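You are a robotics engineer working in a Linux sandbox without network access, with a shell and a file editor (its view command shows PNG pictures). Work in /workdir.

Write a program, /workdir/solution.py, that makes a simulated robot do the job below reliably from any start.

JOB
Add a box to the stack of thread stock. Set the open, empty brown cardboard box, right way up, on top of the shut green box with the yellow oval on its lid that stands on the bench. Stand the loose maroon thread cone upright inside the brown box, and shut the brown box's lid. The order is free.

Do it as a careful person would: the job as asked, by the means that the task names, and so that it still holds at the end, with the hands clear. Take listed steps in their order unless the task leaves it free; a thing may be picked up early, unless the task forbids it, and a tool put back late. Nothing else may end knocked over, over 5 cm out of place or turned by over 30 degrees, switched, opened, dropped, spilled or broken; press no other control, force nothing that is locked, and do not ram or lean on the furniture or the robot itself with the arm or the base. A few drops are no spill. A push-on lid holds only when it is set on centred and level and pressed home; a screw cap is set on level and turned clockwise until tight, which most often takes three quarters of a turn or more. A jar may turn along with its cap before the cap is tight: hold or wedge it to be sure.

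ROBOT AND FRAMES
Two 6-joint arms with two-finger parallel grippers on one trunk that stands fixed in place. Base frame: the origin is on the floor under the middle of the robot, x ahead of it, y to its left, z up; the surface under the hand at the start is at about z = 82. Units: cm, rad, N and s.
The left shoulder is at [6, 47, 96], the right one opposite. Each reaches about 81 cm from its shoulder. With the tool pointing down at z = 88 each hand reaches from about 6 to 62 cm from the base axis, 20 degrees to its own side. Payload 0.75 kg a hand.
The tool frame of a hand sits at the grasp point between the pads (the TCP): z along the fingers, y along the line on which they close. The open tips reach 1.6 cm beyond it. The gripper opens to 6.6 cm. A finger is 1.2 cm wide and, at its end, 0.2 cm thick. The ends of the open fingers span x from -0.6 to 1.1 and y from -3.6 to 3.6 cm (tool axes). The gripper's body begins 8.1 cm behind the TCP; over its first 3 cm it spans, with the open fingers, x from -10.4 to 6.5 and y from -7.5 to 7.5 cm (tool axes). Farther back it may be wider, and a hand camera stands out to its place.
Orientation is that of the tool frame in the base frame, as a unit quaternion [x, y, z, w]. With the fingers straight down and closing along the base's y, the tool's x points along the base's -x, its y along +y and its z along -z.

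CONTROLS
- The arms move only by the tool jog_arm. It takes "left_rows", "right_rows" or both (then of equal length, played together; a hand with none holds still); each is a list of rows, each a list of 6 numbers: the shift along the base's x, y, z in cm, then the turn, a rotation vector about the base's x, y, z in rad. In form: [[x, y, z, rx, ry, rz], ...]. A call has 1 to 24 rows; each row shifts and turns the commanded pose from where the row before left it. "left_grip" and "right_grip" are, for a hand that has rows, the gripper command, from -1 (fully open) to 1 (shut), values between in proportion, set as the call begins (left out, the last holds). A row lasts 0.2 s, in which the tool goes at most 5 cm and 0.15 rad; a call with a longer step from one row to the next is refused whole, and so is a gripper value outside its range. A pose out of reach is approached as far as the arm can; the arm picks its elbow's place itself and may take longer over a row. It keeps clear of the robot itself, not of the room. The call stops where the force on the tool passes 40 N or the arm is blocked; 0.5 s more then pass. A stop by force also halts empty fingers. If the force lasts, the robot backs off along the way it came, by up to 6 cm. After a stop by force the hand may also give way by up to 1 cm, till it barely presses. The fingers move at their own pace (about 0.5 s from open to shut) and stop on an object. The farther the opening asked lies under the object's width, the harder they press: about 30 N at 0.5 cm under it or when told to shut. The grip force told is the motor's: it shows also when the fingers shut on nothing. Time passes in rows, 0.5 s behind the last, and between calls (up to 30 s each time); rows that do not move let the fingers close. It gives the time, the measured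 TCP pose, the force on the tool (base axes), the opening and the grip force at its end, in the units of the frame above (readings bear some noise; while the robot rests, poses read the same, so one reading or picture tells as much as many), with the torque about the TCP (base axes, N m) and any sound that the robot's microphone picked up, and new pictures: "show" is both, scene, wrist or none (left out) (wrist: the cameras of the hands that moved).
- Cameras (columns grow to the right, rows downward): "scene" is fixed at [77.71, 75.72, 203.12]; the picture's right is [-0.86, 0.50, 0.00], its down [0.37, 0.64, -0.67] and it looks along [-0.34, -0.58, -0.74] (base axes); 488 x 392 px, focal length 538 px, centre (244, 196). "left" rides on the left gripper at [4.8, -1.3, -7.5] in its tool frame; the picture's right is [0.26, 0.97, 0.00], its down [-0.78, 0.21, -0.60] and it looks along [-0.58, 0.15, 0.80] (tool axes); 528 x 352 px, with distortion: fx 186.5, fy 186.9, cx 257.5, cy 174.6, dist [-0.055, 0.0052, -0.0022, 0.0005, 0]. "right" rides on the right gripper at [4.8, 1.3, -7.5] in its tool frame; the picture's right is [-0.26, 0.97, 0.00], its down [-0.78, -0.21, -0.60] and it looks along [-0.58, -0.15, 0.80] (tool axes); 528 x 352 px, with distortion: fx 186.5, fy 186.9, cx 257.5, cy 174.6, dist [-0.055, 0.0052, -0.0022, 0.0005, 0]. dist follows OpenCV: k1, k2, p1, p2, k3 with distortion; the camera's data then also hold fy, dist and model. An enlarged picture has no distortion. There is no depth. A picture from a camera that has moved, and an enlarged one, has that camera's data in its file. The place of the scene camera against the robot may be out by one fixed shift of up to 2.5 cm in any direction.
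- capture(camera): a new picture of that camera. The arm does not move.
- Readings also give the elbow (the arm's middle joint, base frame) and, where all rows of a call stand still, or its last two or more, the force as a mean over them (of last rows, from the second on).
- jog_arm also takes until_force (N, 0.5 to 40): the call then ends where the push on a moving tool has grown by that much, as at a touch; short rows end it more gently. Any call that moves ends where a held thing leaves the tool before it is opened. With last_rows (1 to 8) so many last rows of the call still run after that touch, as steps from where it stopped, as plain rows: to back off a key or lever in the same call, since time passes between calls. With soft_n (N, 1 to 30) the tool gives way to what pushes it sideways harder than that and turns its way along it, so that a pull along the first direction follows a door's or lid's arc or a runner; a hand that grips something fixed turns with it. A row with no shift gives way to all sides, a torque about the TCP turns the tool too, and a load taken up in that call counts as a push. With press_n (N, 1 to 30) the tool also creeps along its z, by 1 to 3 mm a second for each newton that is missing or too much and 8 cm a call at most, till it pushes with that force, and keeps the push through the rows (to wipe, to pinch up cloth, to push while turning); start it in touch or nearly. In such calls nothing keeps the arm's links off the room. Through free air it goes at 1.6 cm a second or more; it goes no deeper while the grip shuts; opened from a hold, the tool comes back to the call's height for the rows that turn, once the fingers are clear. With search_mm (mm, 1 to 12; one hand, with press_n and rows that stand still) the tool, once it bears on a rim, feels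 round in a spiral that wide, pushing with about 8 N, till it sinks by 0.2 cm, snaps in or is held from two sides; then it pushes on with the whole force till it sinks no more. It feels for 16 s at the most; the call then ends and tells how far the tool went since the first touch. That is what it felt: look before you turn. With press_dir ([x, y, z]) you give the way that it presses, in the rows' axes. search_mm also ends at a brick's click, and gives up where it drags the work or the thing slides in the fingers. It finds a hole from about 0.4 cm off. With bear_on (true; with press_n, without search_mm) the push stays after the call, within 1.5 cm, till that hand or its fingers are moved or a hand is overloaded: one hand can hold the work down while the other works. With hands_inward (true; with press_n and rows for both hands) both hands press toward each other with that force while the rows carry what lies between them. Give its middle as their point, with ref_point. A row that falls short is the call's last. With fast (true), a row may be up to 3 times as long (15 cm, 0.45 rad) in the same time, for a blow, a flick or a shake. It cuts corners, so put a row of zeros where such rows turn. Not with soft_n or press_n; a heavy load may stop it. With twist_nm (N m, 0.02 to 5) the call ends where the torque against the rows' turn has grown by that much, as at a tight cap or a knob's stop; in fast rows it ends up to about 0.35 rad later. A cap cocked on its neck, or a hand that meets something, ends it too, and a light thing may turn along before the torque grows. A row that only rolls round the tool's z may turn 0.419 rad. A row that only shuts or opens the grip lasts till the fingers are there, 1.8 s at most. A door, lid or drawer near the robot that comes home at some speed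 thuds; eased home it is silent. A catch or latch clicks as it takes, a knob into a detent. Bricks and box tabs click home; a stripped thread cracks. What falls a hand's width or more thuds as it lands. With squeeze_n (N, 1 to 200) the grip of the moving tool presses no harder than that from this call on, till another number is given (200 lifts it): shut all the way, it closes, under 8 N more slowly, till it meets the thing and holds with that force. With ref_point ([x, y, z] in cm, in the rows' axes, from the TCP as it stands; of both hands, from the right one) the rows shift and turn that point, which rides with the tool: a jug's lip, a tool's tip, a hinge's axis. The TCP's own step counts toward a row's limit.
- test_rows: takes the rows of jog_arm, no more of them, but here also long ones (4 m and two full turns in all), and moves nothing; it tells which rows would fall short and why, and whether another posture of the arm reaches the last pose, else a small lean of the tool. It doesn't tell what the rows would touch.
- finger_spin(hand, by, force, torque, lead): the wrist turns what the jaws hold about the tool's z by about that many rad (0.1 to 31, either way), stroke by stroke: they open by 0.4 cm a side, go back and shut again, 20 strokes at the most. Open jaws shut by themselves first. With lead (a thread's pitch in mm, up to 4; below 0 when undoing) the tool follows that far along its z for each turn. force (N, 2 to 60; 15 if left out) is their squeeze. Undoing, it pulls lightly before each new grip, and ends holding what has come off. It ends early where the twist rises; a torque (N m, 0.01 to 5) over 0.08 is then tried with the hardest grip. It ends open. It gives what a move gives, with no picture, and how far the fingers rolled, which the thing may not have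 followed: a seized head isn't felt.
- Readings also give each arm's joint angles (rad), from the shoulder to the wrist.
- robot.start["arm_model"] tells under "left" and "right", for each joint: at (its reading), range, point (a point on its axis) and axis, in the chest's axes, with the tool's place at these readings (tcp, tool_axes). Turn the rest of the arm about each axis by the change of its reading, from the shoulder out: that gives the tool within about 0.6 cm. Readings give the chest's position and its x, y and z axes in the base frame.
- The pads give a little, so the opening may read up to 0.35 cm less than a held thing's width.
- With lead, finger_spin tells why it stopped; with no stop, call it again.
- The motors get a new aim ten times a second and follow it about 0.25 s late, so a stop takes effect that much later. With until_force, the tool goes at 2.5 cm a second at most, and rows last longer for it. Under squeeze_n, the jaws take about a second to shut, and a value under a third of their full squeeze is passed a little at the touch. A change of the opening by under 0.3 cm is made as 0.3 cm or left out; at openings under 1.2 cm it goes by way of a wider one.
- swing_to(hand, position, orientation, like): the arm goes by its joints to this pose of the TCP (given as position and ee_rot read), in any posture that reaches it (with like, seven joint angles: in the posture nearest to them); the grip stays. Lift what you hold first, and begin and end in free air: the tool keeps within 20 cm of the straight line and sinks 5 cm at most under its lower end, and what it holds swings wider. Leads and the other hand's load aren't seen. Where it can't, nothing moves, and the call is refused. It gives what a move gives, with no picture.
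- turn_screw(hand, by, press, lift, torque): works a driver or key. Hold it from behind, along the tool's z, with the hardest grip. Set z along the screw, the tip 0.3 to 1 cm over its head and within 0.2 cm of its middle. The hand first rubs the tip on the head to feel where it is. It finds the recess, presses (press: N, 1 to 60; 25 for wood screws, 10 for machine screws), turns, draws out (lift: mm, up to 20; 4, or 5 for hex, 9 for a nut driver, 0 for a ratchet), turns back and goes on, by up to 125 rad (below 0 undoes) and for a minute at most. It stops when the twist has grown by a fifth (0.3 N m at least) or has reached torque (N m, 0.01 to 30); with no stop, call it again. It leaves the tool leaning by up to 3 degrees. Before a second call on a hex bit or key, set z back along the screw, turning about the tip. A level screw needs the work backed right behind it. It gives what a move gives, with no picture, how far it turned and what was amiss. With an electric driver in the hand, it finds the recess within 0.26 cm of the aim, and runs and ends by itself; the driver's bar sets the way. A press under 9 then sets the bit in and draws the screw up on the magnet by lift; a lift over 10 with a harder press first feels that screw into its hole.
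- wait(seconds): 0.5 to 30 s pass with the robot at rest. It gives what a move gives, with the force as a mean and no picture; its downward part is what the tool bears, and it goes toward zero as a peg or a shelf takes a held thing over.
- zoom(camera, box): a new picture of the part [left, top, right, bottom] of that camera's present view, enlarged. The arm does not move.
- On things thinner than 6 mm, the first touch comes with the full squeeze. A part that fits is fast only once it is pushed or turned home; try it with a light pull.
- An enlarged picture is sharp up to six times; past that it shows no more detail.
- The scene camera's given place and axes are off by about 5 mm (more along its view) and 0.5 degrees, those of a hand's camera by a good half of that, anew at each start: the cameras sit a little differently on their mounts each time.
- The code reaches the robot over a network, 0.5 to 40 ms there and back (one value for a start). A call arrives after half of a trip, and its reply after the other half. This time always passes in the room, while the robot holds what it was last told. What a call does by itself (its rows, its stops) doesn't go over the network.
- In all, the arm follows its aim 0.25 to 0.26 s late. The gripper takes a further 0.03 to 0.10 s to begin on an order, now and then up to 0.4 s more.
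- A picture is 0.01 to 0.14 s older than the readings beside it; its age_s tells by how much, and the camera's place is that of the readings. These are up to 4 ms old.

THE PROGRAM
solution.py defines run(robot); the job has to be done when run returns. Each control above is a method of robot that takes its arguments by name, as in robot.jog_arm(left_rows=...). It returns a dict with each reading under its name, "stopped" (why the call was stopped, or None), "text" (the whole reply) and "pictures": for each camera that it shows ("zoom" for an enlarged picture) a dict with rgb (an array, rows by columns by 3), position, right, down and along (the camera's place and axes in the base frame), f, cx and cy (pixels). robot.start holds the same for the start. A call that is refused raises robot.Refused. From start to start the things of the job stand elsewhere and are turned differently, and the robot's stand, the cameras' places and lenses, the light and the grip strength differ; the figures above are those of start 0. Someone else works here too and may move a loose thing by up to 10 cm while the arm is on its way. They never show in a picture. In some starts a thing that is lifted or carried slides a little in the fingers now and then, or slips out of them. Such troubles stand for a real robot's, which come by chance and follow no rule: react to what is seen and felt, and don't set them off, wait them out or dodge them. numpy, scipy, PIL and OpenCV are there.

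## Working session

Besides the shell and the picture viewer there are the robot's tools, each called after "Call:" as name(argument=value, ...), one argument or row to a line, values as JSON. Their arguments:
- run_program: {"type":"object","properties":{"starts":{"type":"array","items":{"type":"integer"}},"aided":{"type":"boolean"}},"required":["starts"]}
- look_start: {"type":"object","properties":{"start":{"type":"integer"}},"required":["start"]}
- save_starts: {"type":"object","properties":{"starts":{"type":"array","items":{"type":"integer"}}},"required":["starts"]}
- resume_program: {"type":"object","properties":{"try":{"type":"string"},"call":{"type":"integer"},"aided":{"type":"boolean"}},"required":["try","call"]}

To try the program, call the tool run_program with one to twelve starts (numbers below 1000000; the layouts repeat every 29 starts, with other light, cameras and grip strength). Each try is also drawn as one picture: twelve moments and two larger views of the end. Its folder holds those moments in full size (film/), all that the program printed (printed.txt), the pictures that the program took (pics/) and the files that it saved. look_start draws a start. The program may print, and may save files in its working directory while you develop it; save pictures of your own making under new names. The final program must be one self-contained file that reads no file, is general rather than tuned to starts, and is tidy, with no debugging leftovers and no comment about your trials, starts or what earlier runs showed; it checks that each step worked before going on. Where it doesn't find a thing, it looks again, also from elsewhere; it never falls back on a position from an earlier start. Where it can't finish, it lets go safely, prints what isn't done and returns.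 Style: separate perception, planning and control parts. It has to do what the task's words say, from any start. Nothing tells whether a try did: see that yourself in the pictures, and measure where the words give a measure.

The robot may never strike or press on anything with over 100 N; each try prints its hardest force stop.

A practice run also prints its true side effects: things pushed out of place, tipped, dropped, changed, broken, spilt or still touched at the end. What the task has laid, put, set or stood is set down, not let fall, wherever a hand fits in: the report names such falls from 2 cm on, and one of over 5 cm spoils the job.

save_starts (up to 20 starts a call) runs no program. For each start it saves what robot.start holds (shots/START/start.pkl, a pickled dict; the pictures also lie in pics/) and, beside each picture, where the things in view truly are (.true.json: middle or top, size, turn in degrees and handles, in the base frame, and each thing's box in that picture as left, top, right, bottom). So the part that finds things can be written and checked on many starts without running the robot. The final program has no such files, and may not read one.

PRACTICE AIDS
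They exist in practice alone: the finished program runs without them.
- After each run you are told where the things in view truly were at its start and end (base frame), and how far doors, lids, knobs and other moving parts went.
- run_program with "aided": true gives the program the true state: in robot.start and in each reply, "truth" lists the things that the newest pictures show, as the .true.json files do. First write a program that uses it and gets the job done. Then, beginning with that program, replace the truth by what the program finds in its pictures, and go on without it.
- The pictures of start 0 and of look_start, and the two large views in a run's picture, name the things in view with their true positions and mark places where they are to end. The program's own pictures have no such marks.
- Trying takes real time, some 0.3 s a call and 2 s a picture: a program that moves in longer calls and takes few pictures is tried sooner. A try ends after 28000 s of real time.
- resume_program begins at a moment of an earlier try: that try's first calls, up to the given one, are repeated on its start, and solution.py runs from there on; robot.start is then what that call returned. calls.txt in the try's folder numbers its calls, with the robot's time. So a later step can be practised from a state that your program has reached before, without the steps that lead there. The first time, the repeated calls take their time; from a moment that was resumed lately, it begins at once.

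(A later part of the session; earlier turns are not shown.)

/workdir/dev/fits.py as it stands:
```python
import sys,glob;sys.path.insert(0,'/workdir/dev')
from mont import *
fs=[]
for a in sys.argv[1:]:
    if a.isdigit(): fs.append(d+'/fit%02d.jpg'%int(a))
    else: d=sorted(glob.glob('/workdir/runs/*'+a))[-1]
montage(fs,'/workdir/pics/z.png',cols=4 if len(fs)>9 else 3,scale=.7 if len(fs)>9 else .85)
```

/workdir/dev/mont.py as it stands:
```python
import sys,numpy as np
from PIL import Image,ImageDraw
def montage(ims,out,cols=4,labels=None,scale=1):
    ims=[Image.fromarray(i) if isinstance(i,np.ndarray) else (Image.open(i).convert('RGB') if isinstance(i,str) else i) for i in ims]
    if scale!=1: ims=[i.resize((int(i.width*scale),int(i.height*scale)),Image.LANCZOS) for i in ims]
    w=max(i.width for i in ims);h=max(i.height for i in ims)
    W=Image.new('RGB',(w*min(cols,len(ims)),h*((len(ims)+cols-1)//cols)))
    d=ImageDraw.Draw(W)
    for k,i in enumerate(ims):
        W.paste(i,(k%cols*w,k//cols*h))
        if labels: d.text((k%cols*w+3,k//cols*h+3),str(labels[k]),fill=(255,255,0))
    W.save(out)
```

```bash
cd /workdir; cut -c1-170 runs/018_start23/trace.txt; echo; cut -c1-170 runs/018_start6/trace.txt
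```

```text
  0 survey B/G[ 29.6   5.9 -11.8] y-143 t0 C/B[ 39.5 -30.4  -0.4] t0 L110 maxtilt 0
  3   fit01 G scene 0.69/249 s0 t0.2 d[ 1.5 -3.7  0. ] err[-0.5  1.3  0. ] y0 t*0 sweep
  4   fit02 G scene 0.74/249 s0 t0.1 d[-0.   0.1  0. ] err[-0.5  1.3  0. ] y0 t*0 sweep
  5   fit03 B scene 0.60/227 s0 t0.3 d[ 1.  -1.6  0. ] err[-0.4  1.3  0.1] y-0 t*0 sweep
  6   fit04 B scene 0.69/227 s0 t0.2 d[ 0.  -0.1  0. ] err[-0.3  1.2  0.1] y-0 t*0 sweep
  6 take_cone B/G[ 29.6   5.9 -11.8] y-143 t0 C/B[ 39.5 -30.4  -0.4] t0 L110 maxtilt 0
  7   grip left -1.00 -> 6.6
  9   fit05 G wrist 0.64/84 s2 t3.3 d[ 1.1 -3.4  1.3] err[ 0.5 -1.7  1.3] y-1 t*0 
  9       -> left err [ 0.5 -0.2 -0.3] y0 skew [3.  1.2 1.1]
 10   fit06 C wrist 0.56/77 s0 t0.2 d[ 8.2 -3.2 -0.3] err[ 1.3 -0.1 -0.4] y0 t*0 
 10   fit07 C wrist 0.47/74 s0 t94.9 d[17.7 -3.3 -0. ] err[ 2.1 -0.2 -2.5] y0 t*0 
 10   loading (6.5, 25, 5.9)
 12   fit08 C wrist 0.60/74 s1 t2.6 d[ 0.1 -0.2  0.2] err[ 1.2 -0.2  0.2] y0 t*0 
 12   fit09 C wrist 0.34/74 s0 t94.2 d[ 8.8 -2.1 -0.1] err[ 1.8 -0.6 -2.6] y0 t*0 
 16   fit10 C wrist 0.00/0 s0 t0.0 d[0. 0. 0.] err[ 7.8 -7.4 -0.1] y0 t*0 
 16   fit11 C wrist 0.00/0 s0 t95.0 d[0. 0. 0.] err[ 7.8 -7.4 -2.5] y0 t*0 
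 16 SETBACK the cone is no longer where it was
 16 recover B/G[ 29.6   5.9 -11.8] y-143 t0 C/B[ 49.2 -29.4  -0.4] t0 L110 maxtilt 0
 17   grip left -1.00 -> 6.6
 20   creep drift 2.4 [-0.1  0.5  2.4]
 23   grip right -0.27 -> 4.21
 23 take_cone B/G[ 29.6   5.9 -11.8] y-143 t0 C/B[ 49.2 -29.4  -0.4] t0 L110 maxtilt 0
 24   grip left -1.00 -> 6.6
 26   fit12 C wrist 0.62/77 s2 t2.0 d[-6.5  7.5 -0.4] err[ 1.4  0.  -0.5] y0 t*0 
 28   fit13 C wrist 0.62/74 s1 t2.5 d[ 0.1 -0.   0.1] err[ 1.2 -0.1  0.1] y0 t*0 
 32   fit14 C wrist 0.57/74 s1 t2.2 d[0.  0.  0.1] err[ 1.1 -0.2  0. ] y0 t*0 
 32   fit15 C wrist 0.38/74 s1 t96.2 d[ 9.6 -2.2  0.6] err[ 2.5 -0.6 -2. ] y0 t*0 
 37   fit16 C wrist 0.56/74 s1 t2.3 d[ 0.  -0.   0.1] err[ 1.1 -0.3  0.1] y0 t*0 
 37   fit17 C wrist 0.34/74 s1 t93.0 d[ 9.8 -3.  -0.4] err[ 2.8 -1.  -2.7] y0 t*0 
 40   grip left 1.00 -> 3.45 | B/G[ 29.6   5.9 -11.8] y-143 t0 C/B[ 49.2 -29.4  -0.4] t0 L110 => B/G[ 29.6   5.9 -11.8] y-143 t0 C/B[ 49.2 -29.6  -0.4] t1 L110
 42   creep drift 1.8 [0.1 0.1 1.8]
 43   fit18 C wrist 0.53/59 s0 t2.5 d[0.  0.1 0.1] err[ 1.1 -0.2  0.1] y0 t*1 
 43   check_cone grip point [ 0.1 -0.4  5.8] lean 26
 44   STOPPED stopped in row 3 (left hand): the held thing left the tool; the commanded pose is now the measured one
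 44 recover B/G[ 29.6   5.9 -11.8] y-143 t0 C/B[ 52.5 -28.3  -0.4] t38 L110 maxtilt 0
 45   grip left -1.00 -> 6.55 | B/G[ 29.6   5.9 -11.8] y-143 t0 C/B[ 52.5 -28.3  -0.4] t38 L110 => B/G[ 29.6   5.9 -11.8] y-143 t0 C/B[ 55.8 -28.4  -2.9] t95 L110
 51   grip right -0.27 -> 4.21
 51 take_cone B/G[ 29.6   5.9 -11.8] y-143 t0 C/B[ 55.8 -28.4  -2.9] t95 L110 maxtilt 0
 52   grip left -1.00 -> 6.55
 54   fit19 C wrist 0.16/77 s0 t0.2 d[-2.6  3.7  0. ] err[ 0.4 -0.4  2.5] y0 t*95 
 54   fit20 C wrist 0.55/74 s0 t95.4 d[ 5.2  1.2 -0.1] err[ 1.3  0.6 -0.1] y0 t*95 
 58   fit21 C wrist 0.31/74 s1 t3.0 d[-0.9  1.1  0.2] err[0.6 1.6 2.7] y0 t*95 
 58   fit22 C wrist 0.43/74 s1 t94.7 d[ 6.3 -2.2 -0.7] err[ 0.3  1.6 -0.7] y0 t*95 
 58 SETBACK the cone is no longer where it was
 58 recover B/G[ 29.6   5.9 -11.8] y-143 t0 C/B[ 55.8 -28.4  -2.9] t95 L110 maxtilt 0
 59   grip left -1.00 -> 6.55
 62   creep drift 1.6 [ 0.  -0.1  1.6]
 65   grip right -0.27 -> 4.21
 65 take_cone B/G[ 29.6   5.9 -11.8] y-143 t0 C/B[ 55.8 -28.4  -2.9] t95 L110 maxtilt 0
 66   grip left -1.00 -> 6.55
 69   fit23 C wrist 0.18/77 s0 t0.5 d[-3.3  2.7 -0. ] err[ 0.5 -0.3  2.4] y0 t*95 
 69   fit24 C wrist 0.55/74 s0 t95.3 d[ 4.3  0.1 -0.1] err[ 1.2  0.6 -0.2] y0 t*95 
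 72   fit25 C wrist 0.35/74 s1 t3.0 d[-1.1  1.2 -0.3] err[0.4 1.8 2.2] y0 t*95 
 72   fit26 C wrist 0.43/74 s1 t94.7 d[ 6.3 -2.3 -0.7] err[ 0.3  1.6 -0.6] y0 t*95 
 72 SETBACK the cone is no longer where it was
 72 recover B/G[ 29.6   5.9 -11.8] y-143 t0 C/B[ 55.8 -28.4  -2.9] t95 L110 maxtilt 0
 73   grip left -1.00 -> 6.55
 79   grip right -0.27 -> 4.21
 79 take_cone B/G[ 29.6   5.9 -11.8] y-143 t0 C/B[ 55.8 -28.4  -2.9] t95 L110 maxtilt 0
 80   grip left -1.00 -> 6.55
 83   fit27 C wrist 0.16/77 s0 t0.6 d[-3.3  2.5 -0.1] err[ 0.5 -0.3  2.4] y0 t*95 
 83   fit28 C wrist 0.55/74 s0 t95.5 d[ 4.3 -0.1 -0.2] err[ 1.3  0.6 -0.2] y0 t*95 
 86   fit29 C wrist 0.29/74 s0 t1.1 d[ 0.1 -0.2 -0.1] err[1.4 0.5 2.4] y0 t*95 
 86   fit30 C wrist 0.42/74 s1 t94.7 d[ 6.3 -2.2 -0.7] err[ 0.3  1.5 -0.7] y0 t*95 
 86 SETBACK the cone is no longer where it was
 86 let_go B/G[ 29.6   5.9 -11.8] y-143 t0 C/B[ 55.8 -28.4  -2.9] t95 L110 maxtilt 0
 86 recover B/G[ 29.6   5.9 -11.8] y-143 t0 C/B[ 55.8 -28.4  -2.9] t95 L110 maxtilt 0
 87   grip left -1.00 -> 6.55
 93   grip right -0.27 -> 4.21
 93 END B/G[ 29.6   5.9 -11.8] y-143 t0 C/B[ 55.8 -28.4  -2.9] t95 L110 maxtilt 0 cpu 25

  0 survey B/G[ 23.1  16.6 -11.8] y-115 t0 C/B[ 19.6 -28.   -0.4] t0 L110 maxtilt 0
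  3   fit01 G scene 0.71/249 s0 t0.3 d[-2.  -0.8  0. ] err[ 1.  -0.7  0. ] y-0 t*0 sweep
  4   fit02 G scene 0.80/249 s0 t0.2 d[ 0. -0.  0.] err[ 1.  -0.8  0. ] y-0 t*0 sweep
  5   fit03 B scene 0.55/223 s0 t0.1 d[11.7  4.4  0. ] err[ 1.1 -1.3  0.1] y-1 t*0 sweep
  6   fit04 B scene 0.38/174 s0 t0.2 d[ -1.9 -20.6  -0. ] err[-12.5  29.8   0. ] y115 t*0 sweep
  7   fit05 B scene 0.66/223 s0 t0.2 d[-0.  0.  0.] err[ 1.1 -1.3  0.1] y-1 t*0 sweep
  7 take_cone B/G[ 23.1  16.6 -11.8] y-115 t0 C/B[ 19.6 -28.   -0.4] t0 L110 maxtilt 0
  8   grip left -1.00 -> 6.59
 10   fit06 G wrist 0.75/128 s2 t1.8 d[-3.2  0.5 -1. ] err[-2.  -0.3 -1. ] y-5 t*0 
 10       -> left err [ 0.   0.2 -0.5] y-1 skew [-0.4 -1.8  3.3]
 11   fit07 C wrist 0.40/22 s0 t0.0 d[ 10.7 -10.6  -0. ] err[ 1.   0.  -0.1] y0 t*0 
 11   fit08 C wrist 0.38/51 s0 t95.0 d[14.9 -7.4 -0.2] err[ 0.1 -1.  -2.7] y0 t*0 
 13   fit09 C wrist 0.51/77 s0 t1.0 d[ 11.3 -13.7   0.5] err[ 1.5 -3.   0.4] y0 t*0 
 13   fit10 C wrist 0.44/77 s2 t97.5 d[ 17.9 -17.    1.8] err[ 1.6 -2.7 -0.9] y0 t*0 
 13   loading (2.3, 20, 5.9)
 15   fit11 C wrist 0.53/74 s2 t4.0 d[-0.9  1.4  0.3] err[ 0.5 -1.3  0.2] y0 t*0 
 15   fit12 C wrist 0.30/74 s0 t94.9 d[1.5 5.2 0.2] err[ 0.4 -1.8 -2.3] y0 t*0 
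 18   fit13 C wrist 0.54/74 s1 t3.4 d[0.1 0.3 0. ] err[ 0.5 -0.8 -0. ] y0 t*0 
 18   fit14 C wrist 0.23/74 s3 t94.6 d[ 6.4 -5.6 -1. ] err[ 1.1 -2.9 -3.5] y0 t*0 
 23   fit15 C wrist 0.53/74 s1 t2.7 d[ 0.1 -0.2 -0.3] err[ 0.5 -0.8 -0.3] y0 t*0 
 23   fit16 C wrist 0.31/74 s1 t95.1 d[ 5.8 -4.9  0.7] err[ 0.6 -1.6 -1.8] y0 t*0 
 26   grip left 1.00 -> 3.65 | B/G[ 23.1  16.6 -11.8] y-115 t0 C/B[ 19.6 -28.   -0.4] t0 L110 => B/G[ 23.1  16.6 -11.8] y-115 t0 C/B[ 19.4 -28.1  -0.4] t1 L110
 28   creep drift 1.5 [-0.1  0.1  1.5]
 29   fit17 C wrist 0.53/57 s0 t1.6 d[0.1 0.1 0. ] err[ 0.5 -0.7 -0.3] y0 t*2 
 29   check_cone grip point [ 0.1 -0.1  5.8] lean 18
 33   fit18 G scene 0.79/217 s0 t0.2 d[ 0. -0.  0.] err[0.2 0.  0. ] y-0 t*0 
 34   fit19 B scene 0.64/220 s0 t0.2 d[ 0. -0.  0.] err[ 0.3 -0.5  0.1] y-1 t*0 
 34   refresh lid 110 off [23.5 16.9  0. ] yaw 64
 34 take_box B/G[ 23.1  16.6 -11.8] y-115 t0 C/B[ 40.7 -37.8   5.1] t1 L110 maxtilt 0
 35   grip right -1.00 -> 6.59 | B/G[ 23.1  16.6 -11.8] y-115 t0 C/B[ 40.7 -37.8   5.1] t1 L110 => B/G[ 23.1  16.6 -11.8] y-115 t0 C/B[ 40.7 -37.8   5. ] t1 L110
 37   fit20 B wrist 0.60/141 s1 t1.0 d[-0.3  0.3 -0.1] err[ 0.  -0.3 -0.1] y-2 t*0 far0.61@12
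 37       -> right err [-0.2 -0.3 -0.3] y-1 skew [-0.8  0.6  0.7]
 40   fit21 B wrist 0.55/73 s0 t0.8 d[-7.8 -2.6  0.1] err[-0.  -0.3 -0.3] y-2 t*0 FAR near0.19
 40       -> right err [-0.  -0.4 -0.3] y-2 skew [-1.6  0.6  0.7]
 45   fit22 B wrist 0.68/174 s1 t2.1 d[-0.7  0.1 -0.3] err[-0.5 -0.4 -0.5] y-0 t*0 
 45       -> right err [-0.2 -0.7 -0.2] y-2 skew [-2.3 -1.3 -0.4]
 47   fit23 B wrist 0.69/112 s2 t2.4 d[-0.5 -0.  -0.2] err[-0.4 -0.8 -0.4] y-1 t*0 
 47       -> right err [-0.1 -0.8 -0.2] y-1 skew [-2.6 -3.6 -0.6]
 48   grip right -0.27 -> 4.19
 56   grip right 1.00 -> 0.19 | B/G[ 25.8   8.6 -11.8] y-92 t0 C/B[ 15.  -53.8   4.6] t1 L110 => B/G[ 26.4   8.6 -11.8] y-92 t0 C/B[ 15.  -54.4   4.6] t1 L110
 56 put_box B/G[ 26.4   8.6 -11.8] y-92 t0 C/B[ 15.  -54.4   4.6] t1 L110 maxtilt 0
 59   fit24 B wrist 0.34/13 s1 t5.0 d[-0.6 -0.2  0.7] err[-0.8  0.   0.6] y-6 t*1 held
 62   fit25 B wrist 0.41/16 s2 t1.1 d[ 0.3 -0.2 -1.2] err[-0.5 -0.3 -0.4] y-2 t*1 held
 67   fit26 B wrist 0.36/16 s0 t0.6 d[-0.   0.1 -0.1] err[ 0.4 -0.4  0.4] y-1 t*6 held
 68   fit27 B scene 0.63/118 s3 t7.4 d[-1.1  0.4 -0.9] err[-0.4 -0.4 -0.5] y-3 t*6 
 68   fit28 G scene 0.72/171 s0 t0.1 d[0. 0. 0.] err[0.3 0.  0. ] y-0 t*0 
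 77   set_down True at -0.4 stretch 53.0 lean 41
 79   fit29 B scene 0.67/129 s1 t1.6 d[0.5 0.4 0.3] err[ 0.1 -0.1 -0.3] y-1 t*1 
 79   fit30 G scene 0.71/122 s0 t0.2 d[ 0.  0. -0.] err[ 0.3  0.1 -0. ] y-0 t*0 
 89   set_down True at 0.1 stretch 52.0 lean 41
 91   fit31 B scene 0.66/128 s0 t1.0 d[-0.2  0.1 -0.2] err[0.2 0.4 0. ] y-2 t*0 
 91   fit32 G scene 0.74/151 s0 t0.1 d[-0. -0.  0.] err[0.3 0.  0. ] y-0 t*0 
 92   grip right -0.27 -> 4.19
100   fit33 G scene 0.75/150 s0 t0.1 d[0. 0. 0.] err[0.3 0.  0. ] y-0 t*0 
101   fit34 B scene 0.66/147 s0 t0.3 d[-0.  -0.5  0. ] err[0.2 0.2 0.1] y-2 t*0 
101   refresh lid 110 off [ 0.2 -2.4 11.8] yaw -0
101 put_cone B/G[ 0.4 -2.4 -0. ] y1 t0 C/B[-28.9  -1.6  -7.3] t1 L110 maxtilt 6
102   fit35 C wrist 0.58/58 s0 t2.1 d[-0.3  0.1 -0.2] err[ 0.9 -0.1 -0.5] y0 t*1 
102   check_cone grip point [ 0.5 -0.1  6. ] lean 17
102   plan spot [ 1.4 -1.7] turn 30 lean 17 room [2.5 2.1 1.9 1.7 2.  1.6 1.2]
107   fit36 B wrist 0.48/112 s1 t1.7 d[ 0.4 -0.4  0.4] err[ 0.6 -0.3  0.4] y-2 t*0 
107       -> left err [ 0.3 -0.6  0.1] y-1 skew [-1.7 -0.6  3.4]
107   plan spot [ 1.6 -1.8] turn 30 lean 18 room [2.5 2.  1.7 1.5 1.9 1.5 1.1]
110   fit37 C wrist 0.56/58 s0 t12.7 d[-0.1  0.2  0.1] err[ 0.5 -0.4 -0.3] y0 t*12 
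110   check_cone grip point [ 0.7 -0.1  5.9] lean 17
111   fit38 B wrist 0.47/81 s2 t1.1 d[ 0.5  0.4 -0.3] err[ 0.8 -0.3 -0.2] y-1 t*0 
111       -> left err [ 0.9 -0.5 -0.2] y-1 skew [-2.7 -0.9  3.3]
111   plan spot [ 1.5 -1.9] turn 20 lean 18 room [2.2 1.8 1.8 1.8 1.6 1.4 1.1]
117   fit39 B wrist 0.41/83 s2 t0.6 d[-0.4 -0.2 -0.1] err[ 0.5 -0.7 -0.4] y-2 t*0 
117       -> left err [ 0.4 -0.6 -0.4] y-1 skew [-2.2 -0.6  3.4]
118   STOPPED stopped in row 2 (left hand): the held thing left the tool; the commanded pose is now the measured one
123   creep drift 1.7 [-0.3  0.3  1.6]
125 SETBACK the left arm stopped: stopped in row 2 (left hand): the held thing left the tool; the commanded pose is now the measured one
125 recover B/G[ 0.4 -2.4 -0. ] y1 t0 C/B[-2.5 -3.  -0.1] t37 L110 maxtilt 0
126   grip left -1.00 -> 6.59
130   grip right -0.27 -> 4.19
130 look_inside B/G[ 0.4 -2.4 -0. ] y1 t0 C/B[-2.5 -3.  -0.1] t37 L110 maxtilt 0
131   grip left -1.00 -> 6.59
134   fit40 B wrist 0.53/147 s1 t1.8 d[ 0.2  1.3 -0.1] err[ 0.7  0.6 -0.5] y-1 t*0 
134       -> left err [ 0.9  0.2 -0.4] y-2 skew [-3.9 -1.4  3.1]
135   fit41 C wrist 0.31/55 s0 t0.2 d[-0.7  2.  -0.2] err[ 1.2 -1.4 -0.7] y0 t*37 
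135   fit42 C wrist 0.36/29 s0 t95.0 d[6.5 4.5 0. ] err[ 0.3 -1.1 -2.9] y0 t*37 
141   grip right -1.00 -> 6.59
144   fit43 B wrist 0.62/156 s1 t1.7 d[-0.1 -0.5  0.3] err[ 0.7 -0.3 -0.1] y-1 t*0 
144       -> right err [ 0.4 -0.3 -0.3] y-1 skew [-2.6 -1.9 -0.8]
145   fit44 C wrist 0.13/44 s0 t0.1 d[-4.   0.8  0.2] err[-2.7 -3.  -0.3] y0 t*37 
145   fit45 C wrist 0.33/50 s0 t95.0 d[4.2 3.5 0.2] err[ 4.   3.  -2.7] y0 t*37 
148   grip left -1.00 -> 6.59
151   fit46 B wrist 0.51/152 s1 t0.6 d[ 0.6 -0.2 -0.1] err[ 1.  -0.4 -0.5] y-1 t*0 
151       -> left err [ 0.9 -0.4 -0.5] y-1 skew [-3.4 -1.   2.4]
152   fit47 C wrist 0.25/77 s0 t0.1 d[0.5 2.7 0.2] err[ 2.3 -1.3 -0.4] y0 t*37 
152   fit48 C wrist 0.49/74 s0 t94.9 d[ 7.6  7.5 -0.3] err[ 3.1 -0.3 -3.3] y0 t*37 
152 take_cone B/G[ 0.4 -2.4 -0. ] y1 t0 C/B[-2.5 -3.  -0.1] t37 L110 maxtilt 0
153   grip left -1.00 -> 6.59
159   fit49 C wrist 0.00/0 s0 t0.0 d[0. 0. 0.] err[  5.7  20.  -12.2] y0 t*37 
159   fit50 C wrist 0.00/0 s0 t95.0 d[0. 0. 0.] err[  5.7  20.  -14.6] y0 t*37 
161   fit51 C wrist 0.00/0 s0 t0.0 d[0. 0. 0.] err[  5.7  20.  -12.2] y0 t*37 
161   fit52 C wrist 0.06/62 s0 t96.0 d[-18.5 -19.5  -0.6] err[-17.1  -3.8 -15.3] y0 t*37 
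163   fit53 C wrist 0.00/0 s0 t0.0 d[0. 0. 0.] err[  5.7  40.  -12.2] y0 t*37 
163   fit54 C wrist 0.00/0 s0 t95.0 d[0. 0. 0.] err[  5.7  40.  -14.6] y0 t*37 
165   fit55 C wrist 0.00/0 s0 t0.0 d[0. 0. 0.] err[ 20.7  20.  -12.2] y0 t*37 
165   fit56 C wrist 0.00/0 s0 t95.0 d[0. 0. 0.] err[ 20.7  20.  -14.6] y0 t*37 
167   fit57 C wrist 0.00/0 s0 t0.0 d[0. 0. 0.] err[ -2.3   8.  -12.2] y0 t*37 
167   fit58 C wrist 0.03/32 s0 t95.1 d[-13.9 -26.4  -0.1] err[-21.1 -22.7 -14.7] y0 t*37 
167 SETBACK the cone is not to be seen
167 recover B/G[ 0.4 -2.4 -0. ] y1 t0 C/B[-2.5 -3.  -0.1] t37 L110 maxtilt 0
168   grip left -1.00 -> 6.59
170   grip right -0.27 -> 4.19
170 take_cone B/G[ 0.4 -2.4 -0. ] y1 t0 C/B[-2.5 -3.  -0.1] t37 L110 maxtilt 0
171   grip left -1.00 -> 6.59
173   fit59 C wrist 0.00/0 s0 t0.0 d[0. 0. 0.] err[  5.7  20.  -12.2] y0 t*37 
173   fit60 C wrist 0.00/0 s0 t95.0 d[0. 0. 0.] err[  5.7  20.  -14.6] y0 t*37 
175   fit61 C wrist 0.00/0 s0 t0.0 d[0. 0. 0.] err[  5.7  20.  -12.2] y0 t*37 
175   fit62 C wrist 0.06/66 s0 t95.9 d[-18.5 -19.1  -0.5] err[-17.   -3.3 -15.2] y0 t*37 
177   fit63 C wrist 0.00/0 s0 t0.0 d[0. 0. 0.] err[  5.7  40.  -12.2] y0 t*37 
177   fit64 C wrist 0.00/0 s0 t95.0 d[0. 0. 0.] err[  5.7  40.  -14.6] y0 t*37 
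179   fit65 C wrist 0.00/0 s0 t0.0 d[0. 0. 0.] err[ 20.7  20.  -12.2] y0 t*37 
179   fit66 C wrist 0.00/0 s0 t95.0 d[0. 0. 0.] err[ 20.7  20.  -14.6] y0 t*37 
181   fit67 C wrist 0.00/0 s0 t0.0 d[0. 0. 0.] err[ -2.3   8.  -12.2] y0 t*37 
181   fit68 C wrist 0.00/0 s0 t95.0 d[0. 0. 0.] err[ -2.3   8.  -14.6] y0 t*37 
181 SETBACK the cone is not to be seen
181 recover B/G[ 0.4 -2.4 -0. ] y1 t0 C/B[-2.5 -3.  -0.1] t37 L110 maxtilt 0
182   grip left -1.00 -> 6.59
184   grip right -0.27 -> 4.19
184 take_cone B/G[ 0.4 -2.4 -0. ] y1 t0 C/B[-2.5 -3.  -0.1] t37 L110 maxtilt 0
185   grip left -1.00 -> 6.59
187   fit69 C wrist 0.00/0 s0 t0.0 d[0. 0. 0.] err[  5.7  20.  -12.2] y0 t*37 
187   fit70 C wrist 0.00/0 s0 t95.0 d[0. 0. 0.] err[  5.7  20.  -14.6] y0 t*37 
189   fit71 C wrist 0.00/0 s0 t0.0 d[0. 0. 0.] err[  5.7  20.  -12.2] y0 t*37 
189   fit72 C wrist 0.09/41 s0 t95.2 d[-19.3 -22.7  -0.1] err[-18.7  -6.9 -14.7] y0 t*37 
191   fit73 C wrist 0.00/0 s0 t0.0 d[0. 0. 0.] err[  5.7  40.  -12.2] y0 t*37 
191   fit74 C wrist 0.00/0 s0 t95.0 d[0. 0. 0.] err[  5.7  40.  -14.6] y0 t*37 
193   fit75 C wrist 0.00/0 s0 t0.0 d[0. 0. 0.] err[ 20.7  20.  -12.2] y0 t*37 
193   fit76 C wrist 0.00/0 s0 t95.0 d[0. 0. 0.] err[ 20.7  20.  -14.6] y0 t*37 
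195   fit77 C wrist 0.00/0 s0 t0.0 d[0. 0. 0.] err[ -2.3   8.  -12.2] y0 t*37 
195   fit78 C wrist 0.00/0 s0 t95.0 d[0. 0. 0.] err[ -2.3   8.  -14.6] y0 t*37 
195 SETBACK the cone is not to be seen
195 recover B/G[ 0.4 -2.4 -0. ] y1 t0 C/B[-2.5 -3.  -0.1] t37 L110 maxtilt 0
196   grip left -1.00 -> 6.59
198   grip right -0.27 -> 4.19
198 take_cone B/G[ 0.4 -2.4 -0. ] y1 t0 C/B[-2.5 -3.  -0.1] t37 L110 maxtilt 0
199   grip left -1.00 -> 6.59
201   fit79 C wrist 0.00/0 s0 t0.0 d[0. 0. 0.] err[  5.7  20.  -12.2] y0 t*37 
201   fit80 C wrist 0.00/0 s0 t95.0 d[0. 0. 0.] err[  5.7  20.  -14.6] y0 t*37 
203   fit81 C wrist 0.00/0 s0 t0.0 d[0. 0. 0.] err[  5.7  20.  -12.2] y0 t*37 
203   fit82 C wrist 0.10/49 s0 t93.7 d[-18.2 -19.1   0.9] err[-16.9  -3.4 -13.6] y0 t*37 
205   fit83 C wrist 0.00/0 s0 t0.0 d[0. 0. 0.] err[  5.7  40.  -12.2] y0 t*37 
205   fit84 C wrist 0.00/0 s0 t95.0 d[0. 0. 0.] err[  5.7  40.  -14.6] y0 t*37 
207   fit85 C wrist 0.00/0 s0 t0.0 d[0. 0. 0.] err[ 20.7  20.  -12.2] y0 t*37 
207   fit86 C wrist 0.00/0 s0 t95.0 d[0. 0. 0.] err[ 20.7  20.  -14.6] y0 t*37 
209   fit87 C wrist 0.00/0 s0 t0.0 d[0. 0. 0.] err[ -2.3   8.  -12.2] y0 t*37 
209   fit88 C wrist 0.01/21 s0 t94.8 d[-13.7 -26.7   0.2] err[-21.1 -23.  -14.4] y0 t*37 
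209 SETBACK the cone is not to be seen
209 let_go B/G[ 0.4 -2.4 -0. ] y1 t0 C/B[-2.5 -3.  -0.1] t37 L110 maxtilt 0
209 recover B/G[ 0.4 -2.4 -0. ] y1 t0 C/B[-2.5 -3.  -0.1] t37 L110 maxtilt 0
210   grip left -1.00 -> 6.59
212   grip right -0.27 -> 4.19
212 END B/G[ 0.4 -2.4 -0. ] y1 t0 C/B[-2.5 -3.  -0.1] t37 L110 maxtilt 0 cpu 62
```

```bash
cd /workdir; for d in runs/013* runs/014* runs/018*; do echo "$d: $(grep -h 'check_cone\|grip left 1.00\|left the tool; the' $d/trace.txt | grep -v SETBACK | sed 's/ *check_cone grip point//; s/|.*//; s/grip left 1.00 ->/W/; s/STOPPED.*/LOST/; s/lean /l/; s/  */ /g' | head -9 | tr '\n' ';')"; done; cat runs/015*/printed.txt runs/016*/printed.txt runs/017*/printed.txt; grep -n "^ *11[0-9] \|^11[0-9] \|^10[0-9] " runs/018_start6/jogs.txt | cut -c1-170
```

```text
runs/013_start1:  23 W 3.58 ; 26 [-0.2 -0.1 7. ] l8;143 [-0.1 0.1 6.4] l8;153 [-0.5 -0.4 6.5] l14;192 W 0.0;
runs/013_start10:  23 W 3.56 ; 26 [-0. 0. 7.] l21;242 [ 0.1 -0.1 6.5] l19;
runs/013_start2:  33 W 3.46 ; 36 [ 0.1 -0. 6.9] l23;369 [ 0.1 -0. 7.8] l25;379 [-0.2 -0.2 7.2] l26;421 W 0.0;
runs/013_start3:  30 W 3.62; 33 [-0.1 -0.2 7.1] l10; 34 LOST; 59 W 3.6; 62 [-0.2 -0.2 7. ] l10;164 [-0.5 -0.4 7.4] l12;172 [-0.5 -0.2 7.3] l12;212 W 0.0;
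runs/013_start7: 
runs/013_start8:  22 W 3.48 ; 25 [-0.1 0.1 6.9] l16;167 [-0.2 -0.1 7.3] l16;177 [-0. -0. 6.9] l16;216 W 0.0 ;
runs/014_start10:  25 W 3.6; 28 [0.2 0.2 6.8] l18; 75 [0.4 0.1 6.8] l16; 83 [ 0.3 -0. 6.8] l16;116 W 0.0;
runs/014_start12:  25 W 3.58 ; 28 [-0. -0.1 7. ] l12; 29 LOST; 57 W 3.55 ; 60 [ 0.2 -0.1 7.4] l10; 61 LOST; 84 W 3.6 ; 87 [-0.1 -0.2 7. ] l13;135 [-0.1 -0.1 7. ] l13;
runs/014_start19:  26 W 3.61 ; 29 [ 0. -0.1 7. ] l18; 77 [-0.1 0. 7.3] l18; 85 [-0.1 0. 7.2] l19;115 W 0.0;
runs/014_start2:  24 W 3.42 ; 27 [ 0.1 -0.1 7.1] l24;112 [-0. -0.1 7.2] l24;123 [ 0.3 -0.2 7.1] l24;155 W 0.0;
runs/014_start23:  23 W 3.08 ; 26 [ 0.2 -0.4 6.7] l44;130 [ 0.4 -0.6 6.9] l42;137 [ 0.9 -0.3 7.2] l43;156 [ 0.3 -0.6 7.4] l43;163 [ 0.4 -0.5 7.3] l45;
runs/014_start5:  29 W 3.58 ; 32 [-0.2 -0.4 7.2] l16;115 [-0.1 -0.4 7.2] l16;123 [-0. -0.5 7.1] l15;156 W 0.0;
runs/014_start6:  25 W 3.26 ; 28 [0.1 0. 7.1] l21;139 [ 1.3 -0.1 7.2] l15;150 [ 1.4 -0.1 7.2] l16;183 W 0.0;
runs/014_start7:  24 W 3.44 ; 27 [0. 0.2 6.8] l46; 72 [-0.2 0.2 7.3] l46; 82 [-0.1 0.1 7.5] l47;
runs/018_start12:  25 W 3.8 ; 28 [-0.1 -0.1 5.7] l8; 95 [-0.1 -0.2 5.7] l8;101 [-0. -0.2 6. ] l8;150 W 0.0;192 W 0.0;221 W 0.0;252 W 0.0;282 W 0.0;
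runs/018_start15:  22 W 3.77 ; 25 [-0.5 -0.4 5.7] l21; 82 [-0.7 -0.4 5.8] l24; 89 [-0.5 -0.4 5.8] l24;138 W 0.0;179 W 0.0;207 W 0.0;235 W 0.0;265 W 0.0;
runs/018_start23:  40 W 3.45 ; 43 [ 0.1 -0.4 5.8] l26; 44 LOST;
runs/018_start6:  26 W 3.65 ; 29 [ 0.1 -0.1 5.8] l18;102 [ 0.5 -0.1 6. ] l17;110 [ 0.7 -0.1 5.9] l17;118 LOST;
runs/018_start7:  24 W 3.69 ; 27 [0.1 0.2 5.9] l26; 77 [0.1 0.3 6. ] l27; 91 [0.5 0.2 6.3] l26;106 [0.9 0.2 6.5] l23;110 [0.8 0.2 6.6] l23;114 [0.9 0.2 6.5] l23;117 [0.9 0.2 6.4] l23;120 LOST;
runs/018_start9:  24 W 3.84 ; 27 [-0.3 -0.5 5.7] l21;113 [-0.4 -0.5 5.8] l23;120 [-0.3 -0.4 5.8] l22;171 W 0.0;216 W 0.0;247 W 0.0;277 W 0.0;307 W 0.0;
Not done: the brown box is not stacked on the green box; the cone does not stand in the brown box; the lid is not shut.
Not done: the brown box is not stacked on the green box; the cone does not stand in the brown box; the lid is not shut.
0 18 LOST at 10.36 3.58 tcp 6.9
0 18 LOST at 9.379999999999995 3.58 tcp 6.9
0 18 held 3.6 3.6 tcp 6.8 -> 6.7
0 40 LOST at 3.819999999999993 3.58 tcp 6.7
0.5 18 held 0.0 0.0 tcp 7.2 -> 5.7
0.5 40 held 0.0 0.0 tcp 6.8 -> 5.8
1 18 held 0.0 0.0 tcp 8.1 -> 6.5
-0.7 18 held 0.0 0.0 tcp 6.3 -> 4.6
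-1.3 18 held 0.0 0.0 tcp 4.8 -> 4.0
-1.1 18 held 3.78 3.8 tcp 5.8 -> 5.7
-1.1 18 held 3.8 3.8 tcp 5.7 -> 5.6
-1.1 18 held 3.8 3.64 tcp 5.5 -> 6.4
-1.1 18 held 3.74 3.64 tcp 5.8 -> 6.4
-1.1 40 held 3.65 3.65 tcp 6.1 -> 6.1
-0.5 18 held 3.65 3.64 tcp 6.0 -> 6.0
Traceback (most recent call last):
  File "solution.py", line 1536, in run
    a.creep([home.raised(dz)],.6); a.grip(0,squeeze_n=sq); w=a.opening; z0=a.tool.p[2]
                                   ~~~~~~^^^^^^^^^^^^^^^^
  File "solution.py", line 1116, in grip
    self.jog([[0.0] * 6], **{f'{self.side}_grip': value}, **options)
    ~~~~~~~~^^^^^^^^^^^^^^^^^^^^^^^^^^^^^^^^^^^^^^^^^^^^^^^^^^^^^^^^
  File "solution.py", line 1045, in jog
    raise Setback(f'the {self.side} arm stopped: {stopped}')
<run_path>.Setback: the left arm stopped: stopped in row 1 (left hand): the held thing left the tool; the commanded pose is now the measured one
76:103 129s left 21 [ 21.8  20.3 114.4] [ -2.6   6.5 -11.2] 3.39  B/G[ 0.4 -2.4 -0. ] y1 t0 C/B[-16.6 -21.4  14.6] t6 L110
77:104 132s left 12 [ 25.6   2.7 113.2] [ -5.9  18.7 -13.6] 3.39  B/G[ 0.4 -2.4 -0. ] y1 t0 C/B[  0.9 -17.5  13.3] t10 L110
78:105 133s left 1 [ 25.7   2.2 113.1] [-0.8  1.1  4.2] 3.39  B/G[ 0.4 -2.4 -0. ] y1 t0 C/B[  1.4 -17.5  13.2] t11 L110
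79:106 134s left 1 [ 25.8   2.1 112.6] [ 0.4 -2.4  8.2] 3.39  B/G[ 0.4 -2.4 -0. ] y1 t0 C/B[  1.4 -17.4  12.7] t11 L110
80:108 138s left 9 [ 39.3   2.2 111. ] [-16.5  20.  -14.6] 3.39  B/G[ 0.4 -2.4 -0. ] y1 t0 C/B[ 1.6 -3.8 11.1] t11 L110
81:109 138s left 1 [ 39.5   2.2 111.6] [-16.6  21.  -15.1] 3.39  B/G[ 0.4 -2.4 -0. ] y1 t0 C/B[ 1.5 -3.6 11.6] t12 L110
82:112 141s left 3 [ 40.1   1.8 111.2] [-16.7  20.8 -14.4] 3.39  B/G[ 0.4 -2.4 -0. ] y1 t0 C/B[ 1.9 -2.9 11.3] t12 L110
83:113 142s left 2 [ 40.4   1.9 110.5] [-17.4  20.5 -14.8] 3.39  B/G[ 0.4 -2.4 -0. ] y1 t0 C/B[ 1.8 -2.6 10.5] t10 L110
84:114 143s left 2 [ 40.4   2.1 109.8] [-6.5  7.8 -2.9] 3.39  B/G[ 0.4 -2.4 -0. ] y1 t0 C/B[ 1.6 -2.6  9.9] t9 L110
85:115 144s left 2 [ 40.6   2.3 109. ] [-3.   2.5  1.1] 3.39  B/G[ 0.4 -2.4 -0. ] y1 t0 C/B[ 1.4 -2.4  9. ] t8 L110
86:116 145s left 2 [ 40.8   2.5 107.9] [-0.7  0.   2.8] 3.39  B/G[ 0.4 -2.4 -0. ] y1 t0 C/B[ 1.2 -2.3  8. ] t6 L110
87:118 147s left 2 [ 40.6   2.5 106.6] [-1.7  1.3 -1.1] 0.74 stopped in row 2 (left hand): the held thing left the tool; the commanded pose is now the measured one B/G[ 0
88:119 148s left 2 [ 40.5   2.2 106.4] [ 20.2 -23.1   9.8] 0.0  B/G[ 0.4 -2.4 -0. ] y1 t0 C/B[-2.5 -3.  -0.1] t37 L110
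```

```bash
cd /workdir; python dev/fits.py 018_start7 11 25 29 40 018_start23 18 018_start6 37
```

```text
(no output)
```

View /workdir/pics/z.png

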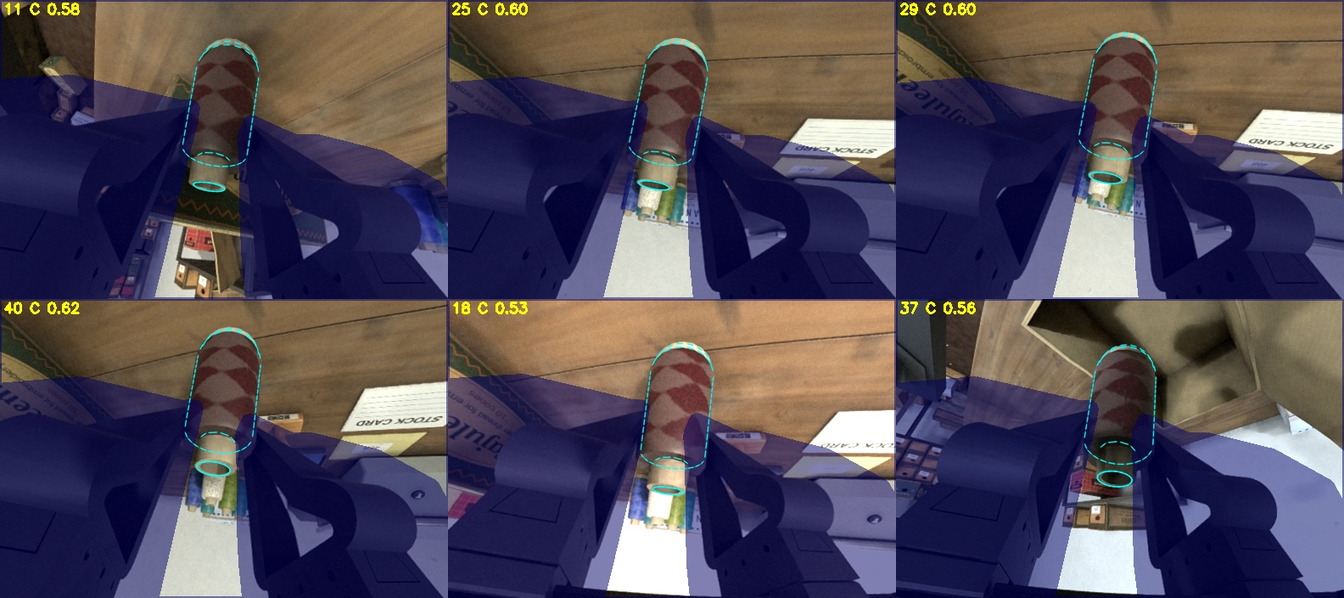

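```bash
cd /workdir; sed -n '/put_cone/,$p' runs/018_start12/trace.txt | cut -c1-170 | grep -v "creep drift" | head -64;  sed -n '/square_up/,$p' runs/018_start12/trace.txt | cut -c1-170 | grep -v "creep drift" | head -30
```

```text
 94 put_cone B/G[ 0.3 -2.7 -0. ] y1 t0 C/B[-29.4  -0.2  -7.5] t3 L110 maxtilt 4
 95   fit29 C wrist 0.62/56 s0 t1.1 d[ 0.   0.  -0.1] err[ 0.4  0.1 -0.1] y0 t*3 
 95   check_cone grip point [-0.1 -0.2  5.7] lean 8
 95   plan spot [ 1.4 -1.5] turn 20 lean 8 room [2.5 2.1 1.9 2.2 2.1 1.7 1.6]
 99   fit30 B wrist 0.58/120 s1 t1.5 d[-0.4 -0.1 -0.2] err[ 0.3  0.6 -0.1] y1 t*0 
 99       -> left err [ 0.4  0.1 -0.1] y1 skew [ 0.1 -1.3  0.8]
 99   plan spot [ 1.4 -1.6] turn 20 lean 8 room [2.5 2.1 1.8 2.1 2.1 1.6 1.6]
101   fit31 C wrist 0.62/56 s0 t11.4 d[-0.1 -0.1 -0.2] err[ 0.3 -0.2  0.1] y0 t*9 
101   check_cone grip point [-0.  -0.2  6. ] lean 8
102   fit32 B wrist 0.55/97 s0 t0.7 d[-0.1 -0.1  0. ] err[ 0.3 -0.  -0.1] y1 t*0 
102       -> left err [ 0.4 -0.2 -0.1] y1 skew [-0.6 -1.5  0.7]
102   plan spot [ 1.4 -1.8] turn 20 lean 8 room [2.5 2.1 1.9 2.1 2.1 1.7 1.6]
108   fit33 B wrist 0.54/83 s0 t0.4 d[-0.1  0.  -0. ] err[ 0.3 -0.1 -0.1] y1 t*0 
108       -> left err [ 0.4 -0.2 -0.1] y1 skew [-0.9 -1.8  0.5]
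121   set_down True at 0.2 stretch 55.3 lean 9
123   grip left -0.36 -> 4.54 | B/G[ 0.3 -2.7 -0. ] y1 t0 C/B[ 1.1 -1.8 -0.1] t1 L110 => B/G[ 0.3 -2.7 -0. ] y1 t0 C/B[ 1.1 -1.9 -0.1] t0 L110
137 look_inside B/G[ 0.3 -2.7 -0. ] y1 t0 C/B[ 1.1 -1.9 -0.1] t0 L110 maxtilt 0
138   grip left -1.00 -> 6.61
141   fit34 B wrist 0.61/139 s1 t1.5 d[0.1 0.1 0. ] err[ 0.4  0.  -0.1] y0 t*0 
141       -> left err [ 0.4  0.4 -0.1] y1 skew [ 0.6 -1.4  0.6]
142   fit35 C wrist 0.65/74 s1 t0.4 d[ 1.   0.3 -0.4] err[ 1.3  0.6 -0.6] y0 t*0 
148   fit36 G scene 0.77/142 s0 t0.2 d[ 0.1 -0.   0. ] err[0.7 0.8 0. ] y0 t*0 
149   fit37 B scene 0.77/197 s0 t0.1 d[0.3 0.5 0. ] err[0.7 0.8 0.1] y1 t*0 
149   refresh lid 110 off [ 0.3 -2.7 11.8] yaw 2
149 shut_lid B/G[ 0.3 -2.7 -0. ] y1 t0 C/B[ 1.1 -1.9 -0.1] t0 L110 maxtilt 0
150   grip left 1.00 -> 0.0
153   grip right -1.00 -> 6.61
157   fit38 B wrist 0.72/105 s4 t2.7 d[-1.9 -1.1 -1.1] err[-1.  -0.1 -1.1] y2 t*0 
157       -> right err [-0.4  0.2 -0.6] y1 skew [ 2.9 -2.1 -0.8]
180   SOUND ['heard: thud']
181   set_down True at 0.4 stretch 49.4 lean 41
187   fit39 B wrist 0.62/52 s0 t0.1 d[ 0.2 -0.1  0.1] err[-0.2 -0.2 -0.5] y1 t*0 
187       -> right err [-0.2 -0.2 -0.5] y1 skew [ 2.8 -2.  -0.7]
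190   fit40 G scene 0.75/135 s0 t0.2 d[0. 0. 0.] err[0.7 0.8 0. ] y0 t*0 
191   fit41 B scene 0.60/99 s1 t0.1 d[0.9 0.7 0. ] err[0.6 0.5 0.1] y1 t*0 
191   refresh lid 4 off [ 0.3 -2.8 11.8] yaw 2
191 shut_lid B/G[ 0.  -2.7 -0. ] y1 t0 C/B[ 1.  -1.9 -0.1] t0 L-0 maxtilt 0
192   grip left 1.00 -> 0.0
194   grip right -1.00 -> 6.61
198   fit42 B wrist 0.67/81 s5 t2.0 d[-0.9 -0.4 -1. ] err[-0.3  0.3 -1. ] y1 t*0 
198       -> right err [-0.3  0.5 -0.5] y1 skew [ 4.8 -1.8 -1. ]
210   set_down True at 0.4 stretch 49.6 lean 41
216   fit43 B wrist 0.61/53 s0 t0.3 d[-0.1  0.1  0.2] err[-0.3  0.  -0.3] y-0 t*0 
216       -> right err [-0.3  0.  -0.3] y-0 skew [ 4.7 -2.1 -1. ]
219   fit44 G scene 0.77/151 s0 t0.1 d[-0.   0.1  0. ] err[0.7 0.8 0. ] y0 t*0 
220   fit45 B scene 0.59/99 s1 t0.1 d[0.9 0.4 0. ] err[0.6 0.4 0.1] y-0 t*0 
220   refresh lid 4 off [-0.1 -2.8 11.8] yaw 2
220 shut_lid B/G[-0.5 -2.7 -0. ] y2 t0 C/B[ 1.  -1.9 -0.1] t0 L-0 maxtilt 0
221   grip left 1.00 -> 0.0
224   grip right -1.00 -> 6.61
228   fit46 B wrist 0.67/80 s3 t1.6 d[-0.9 -0.1 -0.7] err[-0.2  0.4 -0.7] y-0 t*0 
228       -> right err [-0.2  0.6 -0.3] y-0 skew [ 6.3 -2.4 -1.1]
241   set_down True at 0.5 stretch 49.1 lean 41
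247   fit47 B wrist 0.55/51 s1 t0.0 d[ 0.3 -0.3  0.2] err[ 0.2 -0.5 -0.1] y-1 t*0 
247       -> right err [ 0.1 -0.5 -0.1] y-0 skew [ 6.3 -2.3 -0.8]
250   fit48 G scene 0.77/151 s0 t0.1 d[0. 0. 0.] err[0.7 0.8 0. ] y-0 t*0 
251   fit49 B scene 0.57/99 s1 t0.0 d[0.5 0.9 0. ] err[0.6 0.4 0.1] y-0 t*0 
251   refresh lid 4 off [-0.8 -2.8 11.8] yaw 2
251 shut_lid B/G[-1.2 -2.7 -0. ] y2 t0 C/B[ 1.  -1.9 -0.1] t0 L-0 maxtilt 0
252   grip left 1.00 -> 0.0
254   grip right -1.00 -> 6.61
258   fit50 B wrist 0.59/76 s2 t1.2 d[-0.3 -0.9 -0.4] err[ 0.3 -0.3 -0.4] y-0 t*0 
258       -> right err [ 0.3 -0.2 -0.1] y-0 skew [ 7.4 -2.4 -0.8]
270   set_down True at 0.4 stretch 48.5 lean 41
520 square_up B/G[-1.2 -2.6 -0. ] y2 t0 C/B[ 1.  -1.9 -0.1] t0 L-0 maxtilt 1
521   grip left -1.00 -> 6.61
523   fit86 B wrist 0.63/64 s2 t1.5 d[-1.2  0.6  0.5] err[-0.5 -0.1  0.5] y-1 t*0 
523       -> left err [-0.6 -0.2  0.1] y-1 skew [-0.1  0.   0.4]
537   fit87 G scene 0.78/153 s0 t0.1 d[-0. -0.  0.] err[0.6 0.8 0. ] y0 t*0 
538   fit88 B scene 0.47/45 s0 t0.0 d[ 0.6 -0.5 -0. ] err[ 0.6 -0.7  0. ] y1 t*0 far0.49@13
538   refresh lid 0 off [ 0.3 -0.7 11.8] yaw -0
538 END B/G[-1.2 -0.7 -0. ] y-1 t0 C/B[ 1.  -1.9 -0.1] t0 L-0 maxtilt 0 cpu 53
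```

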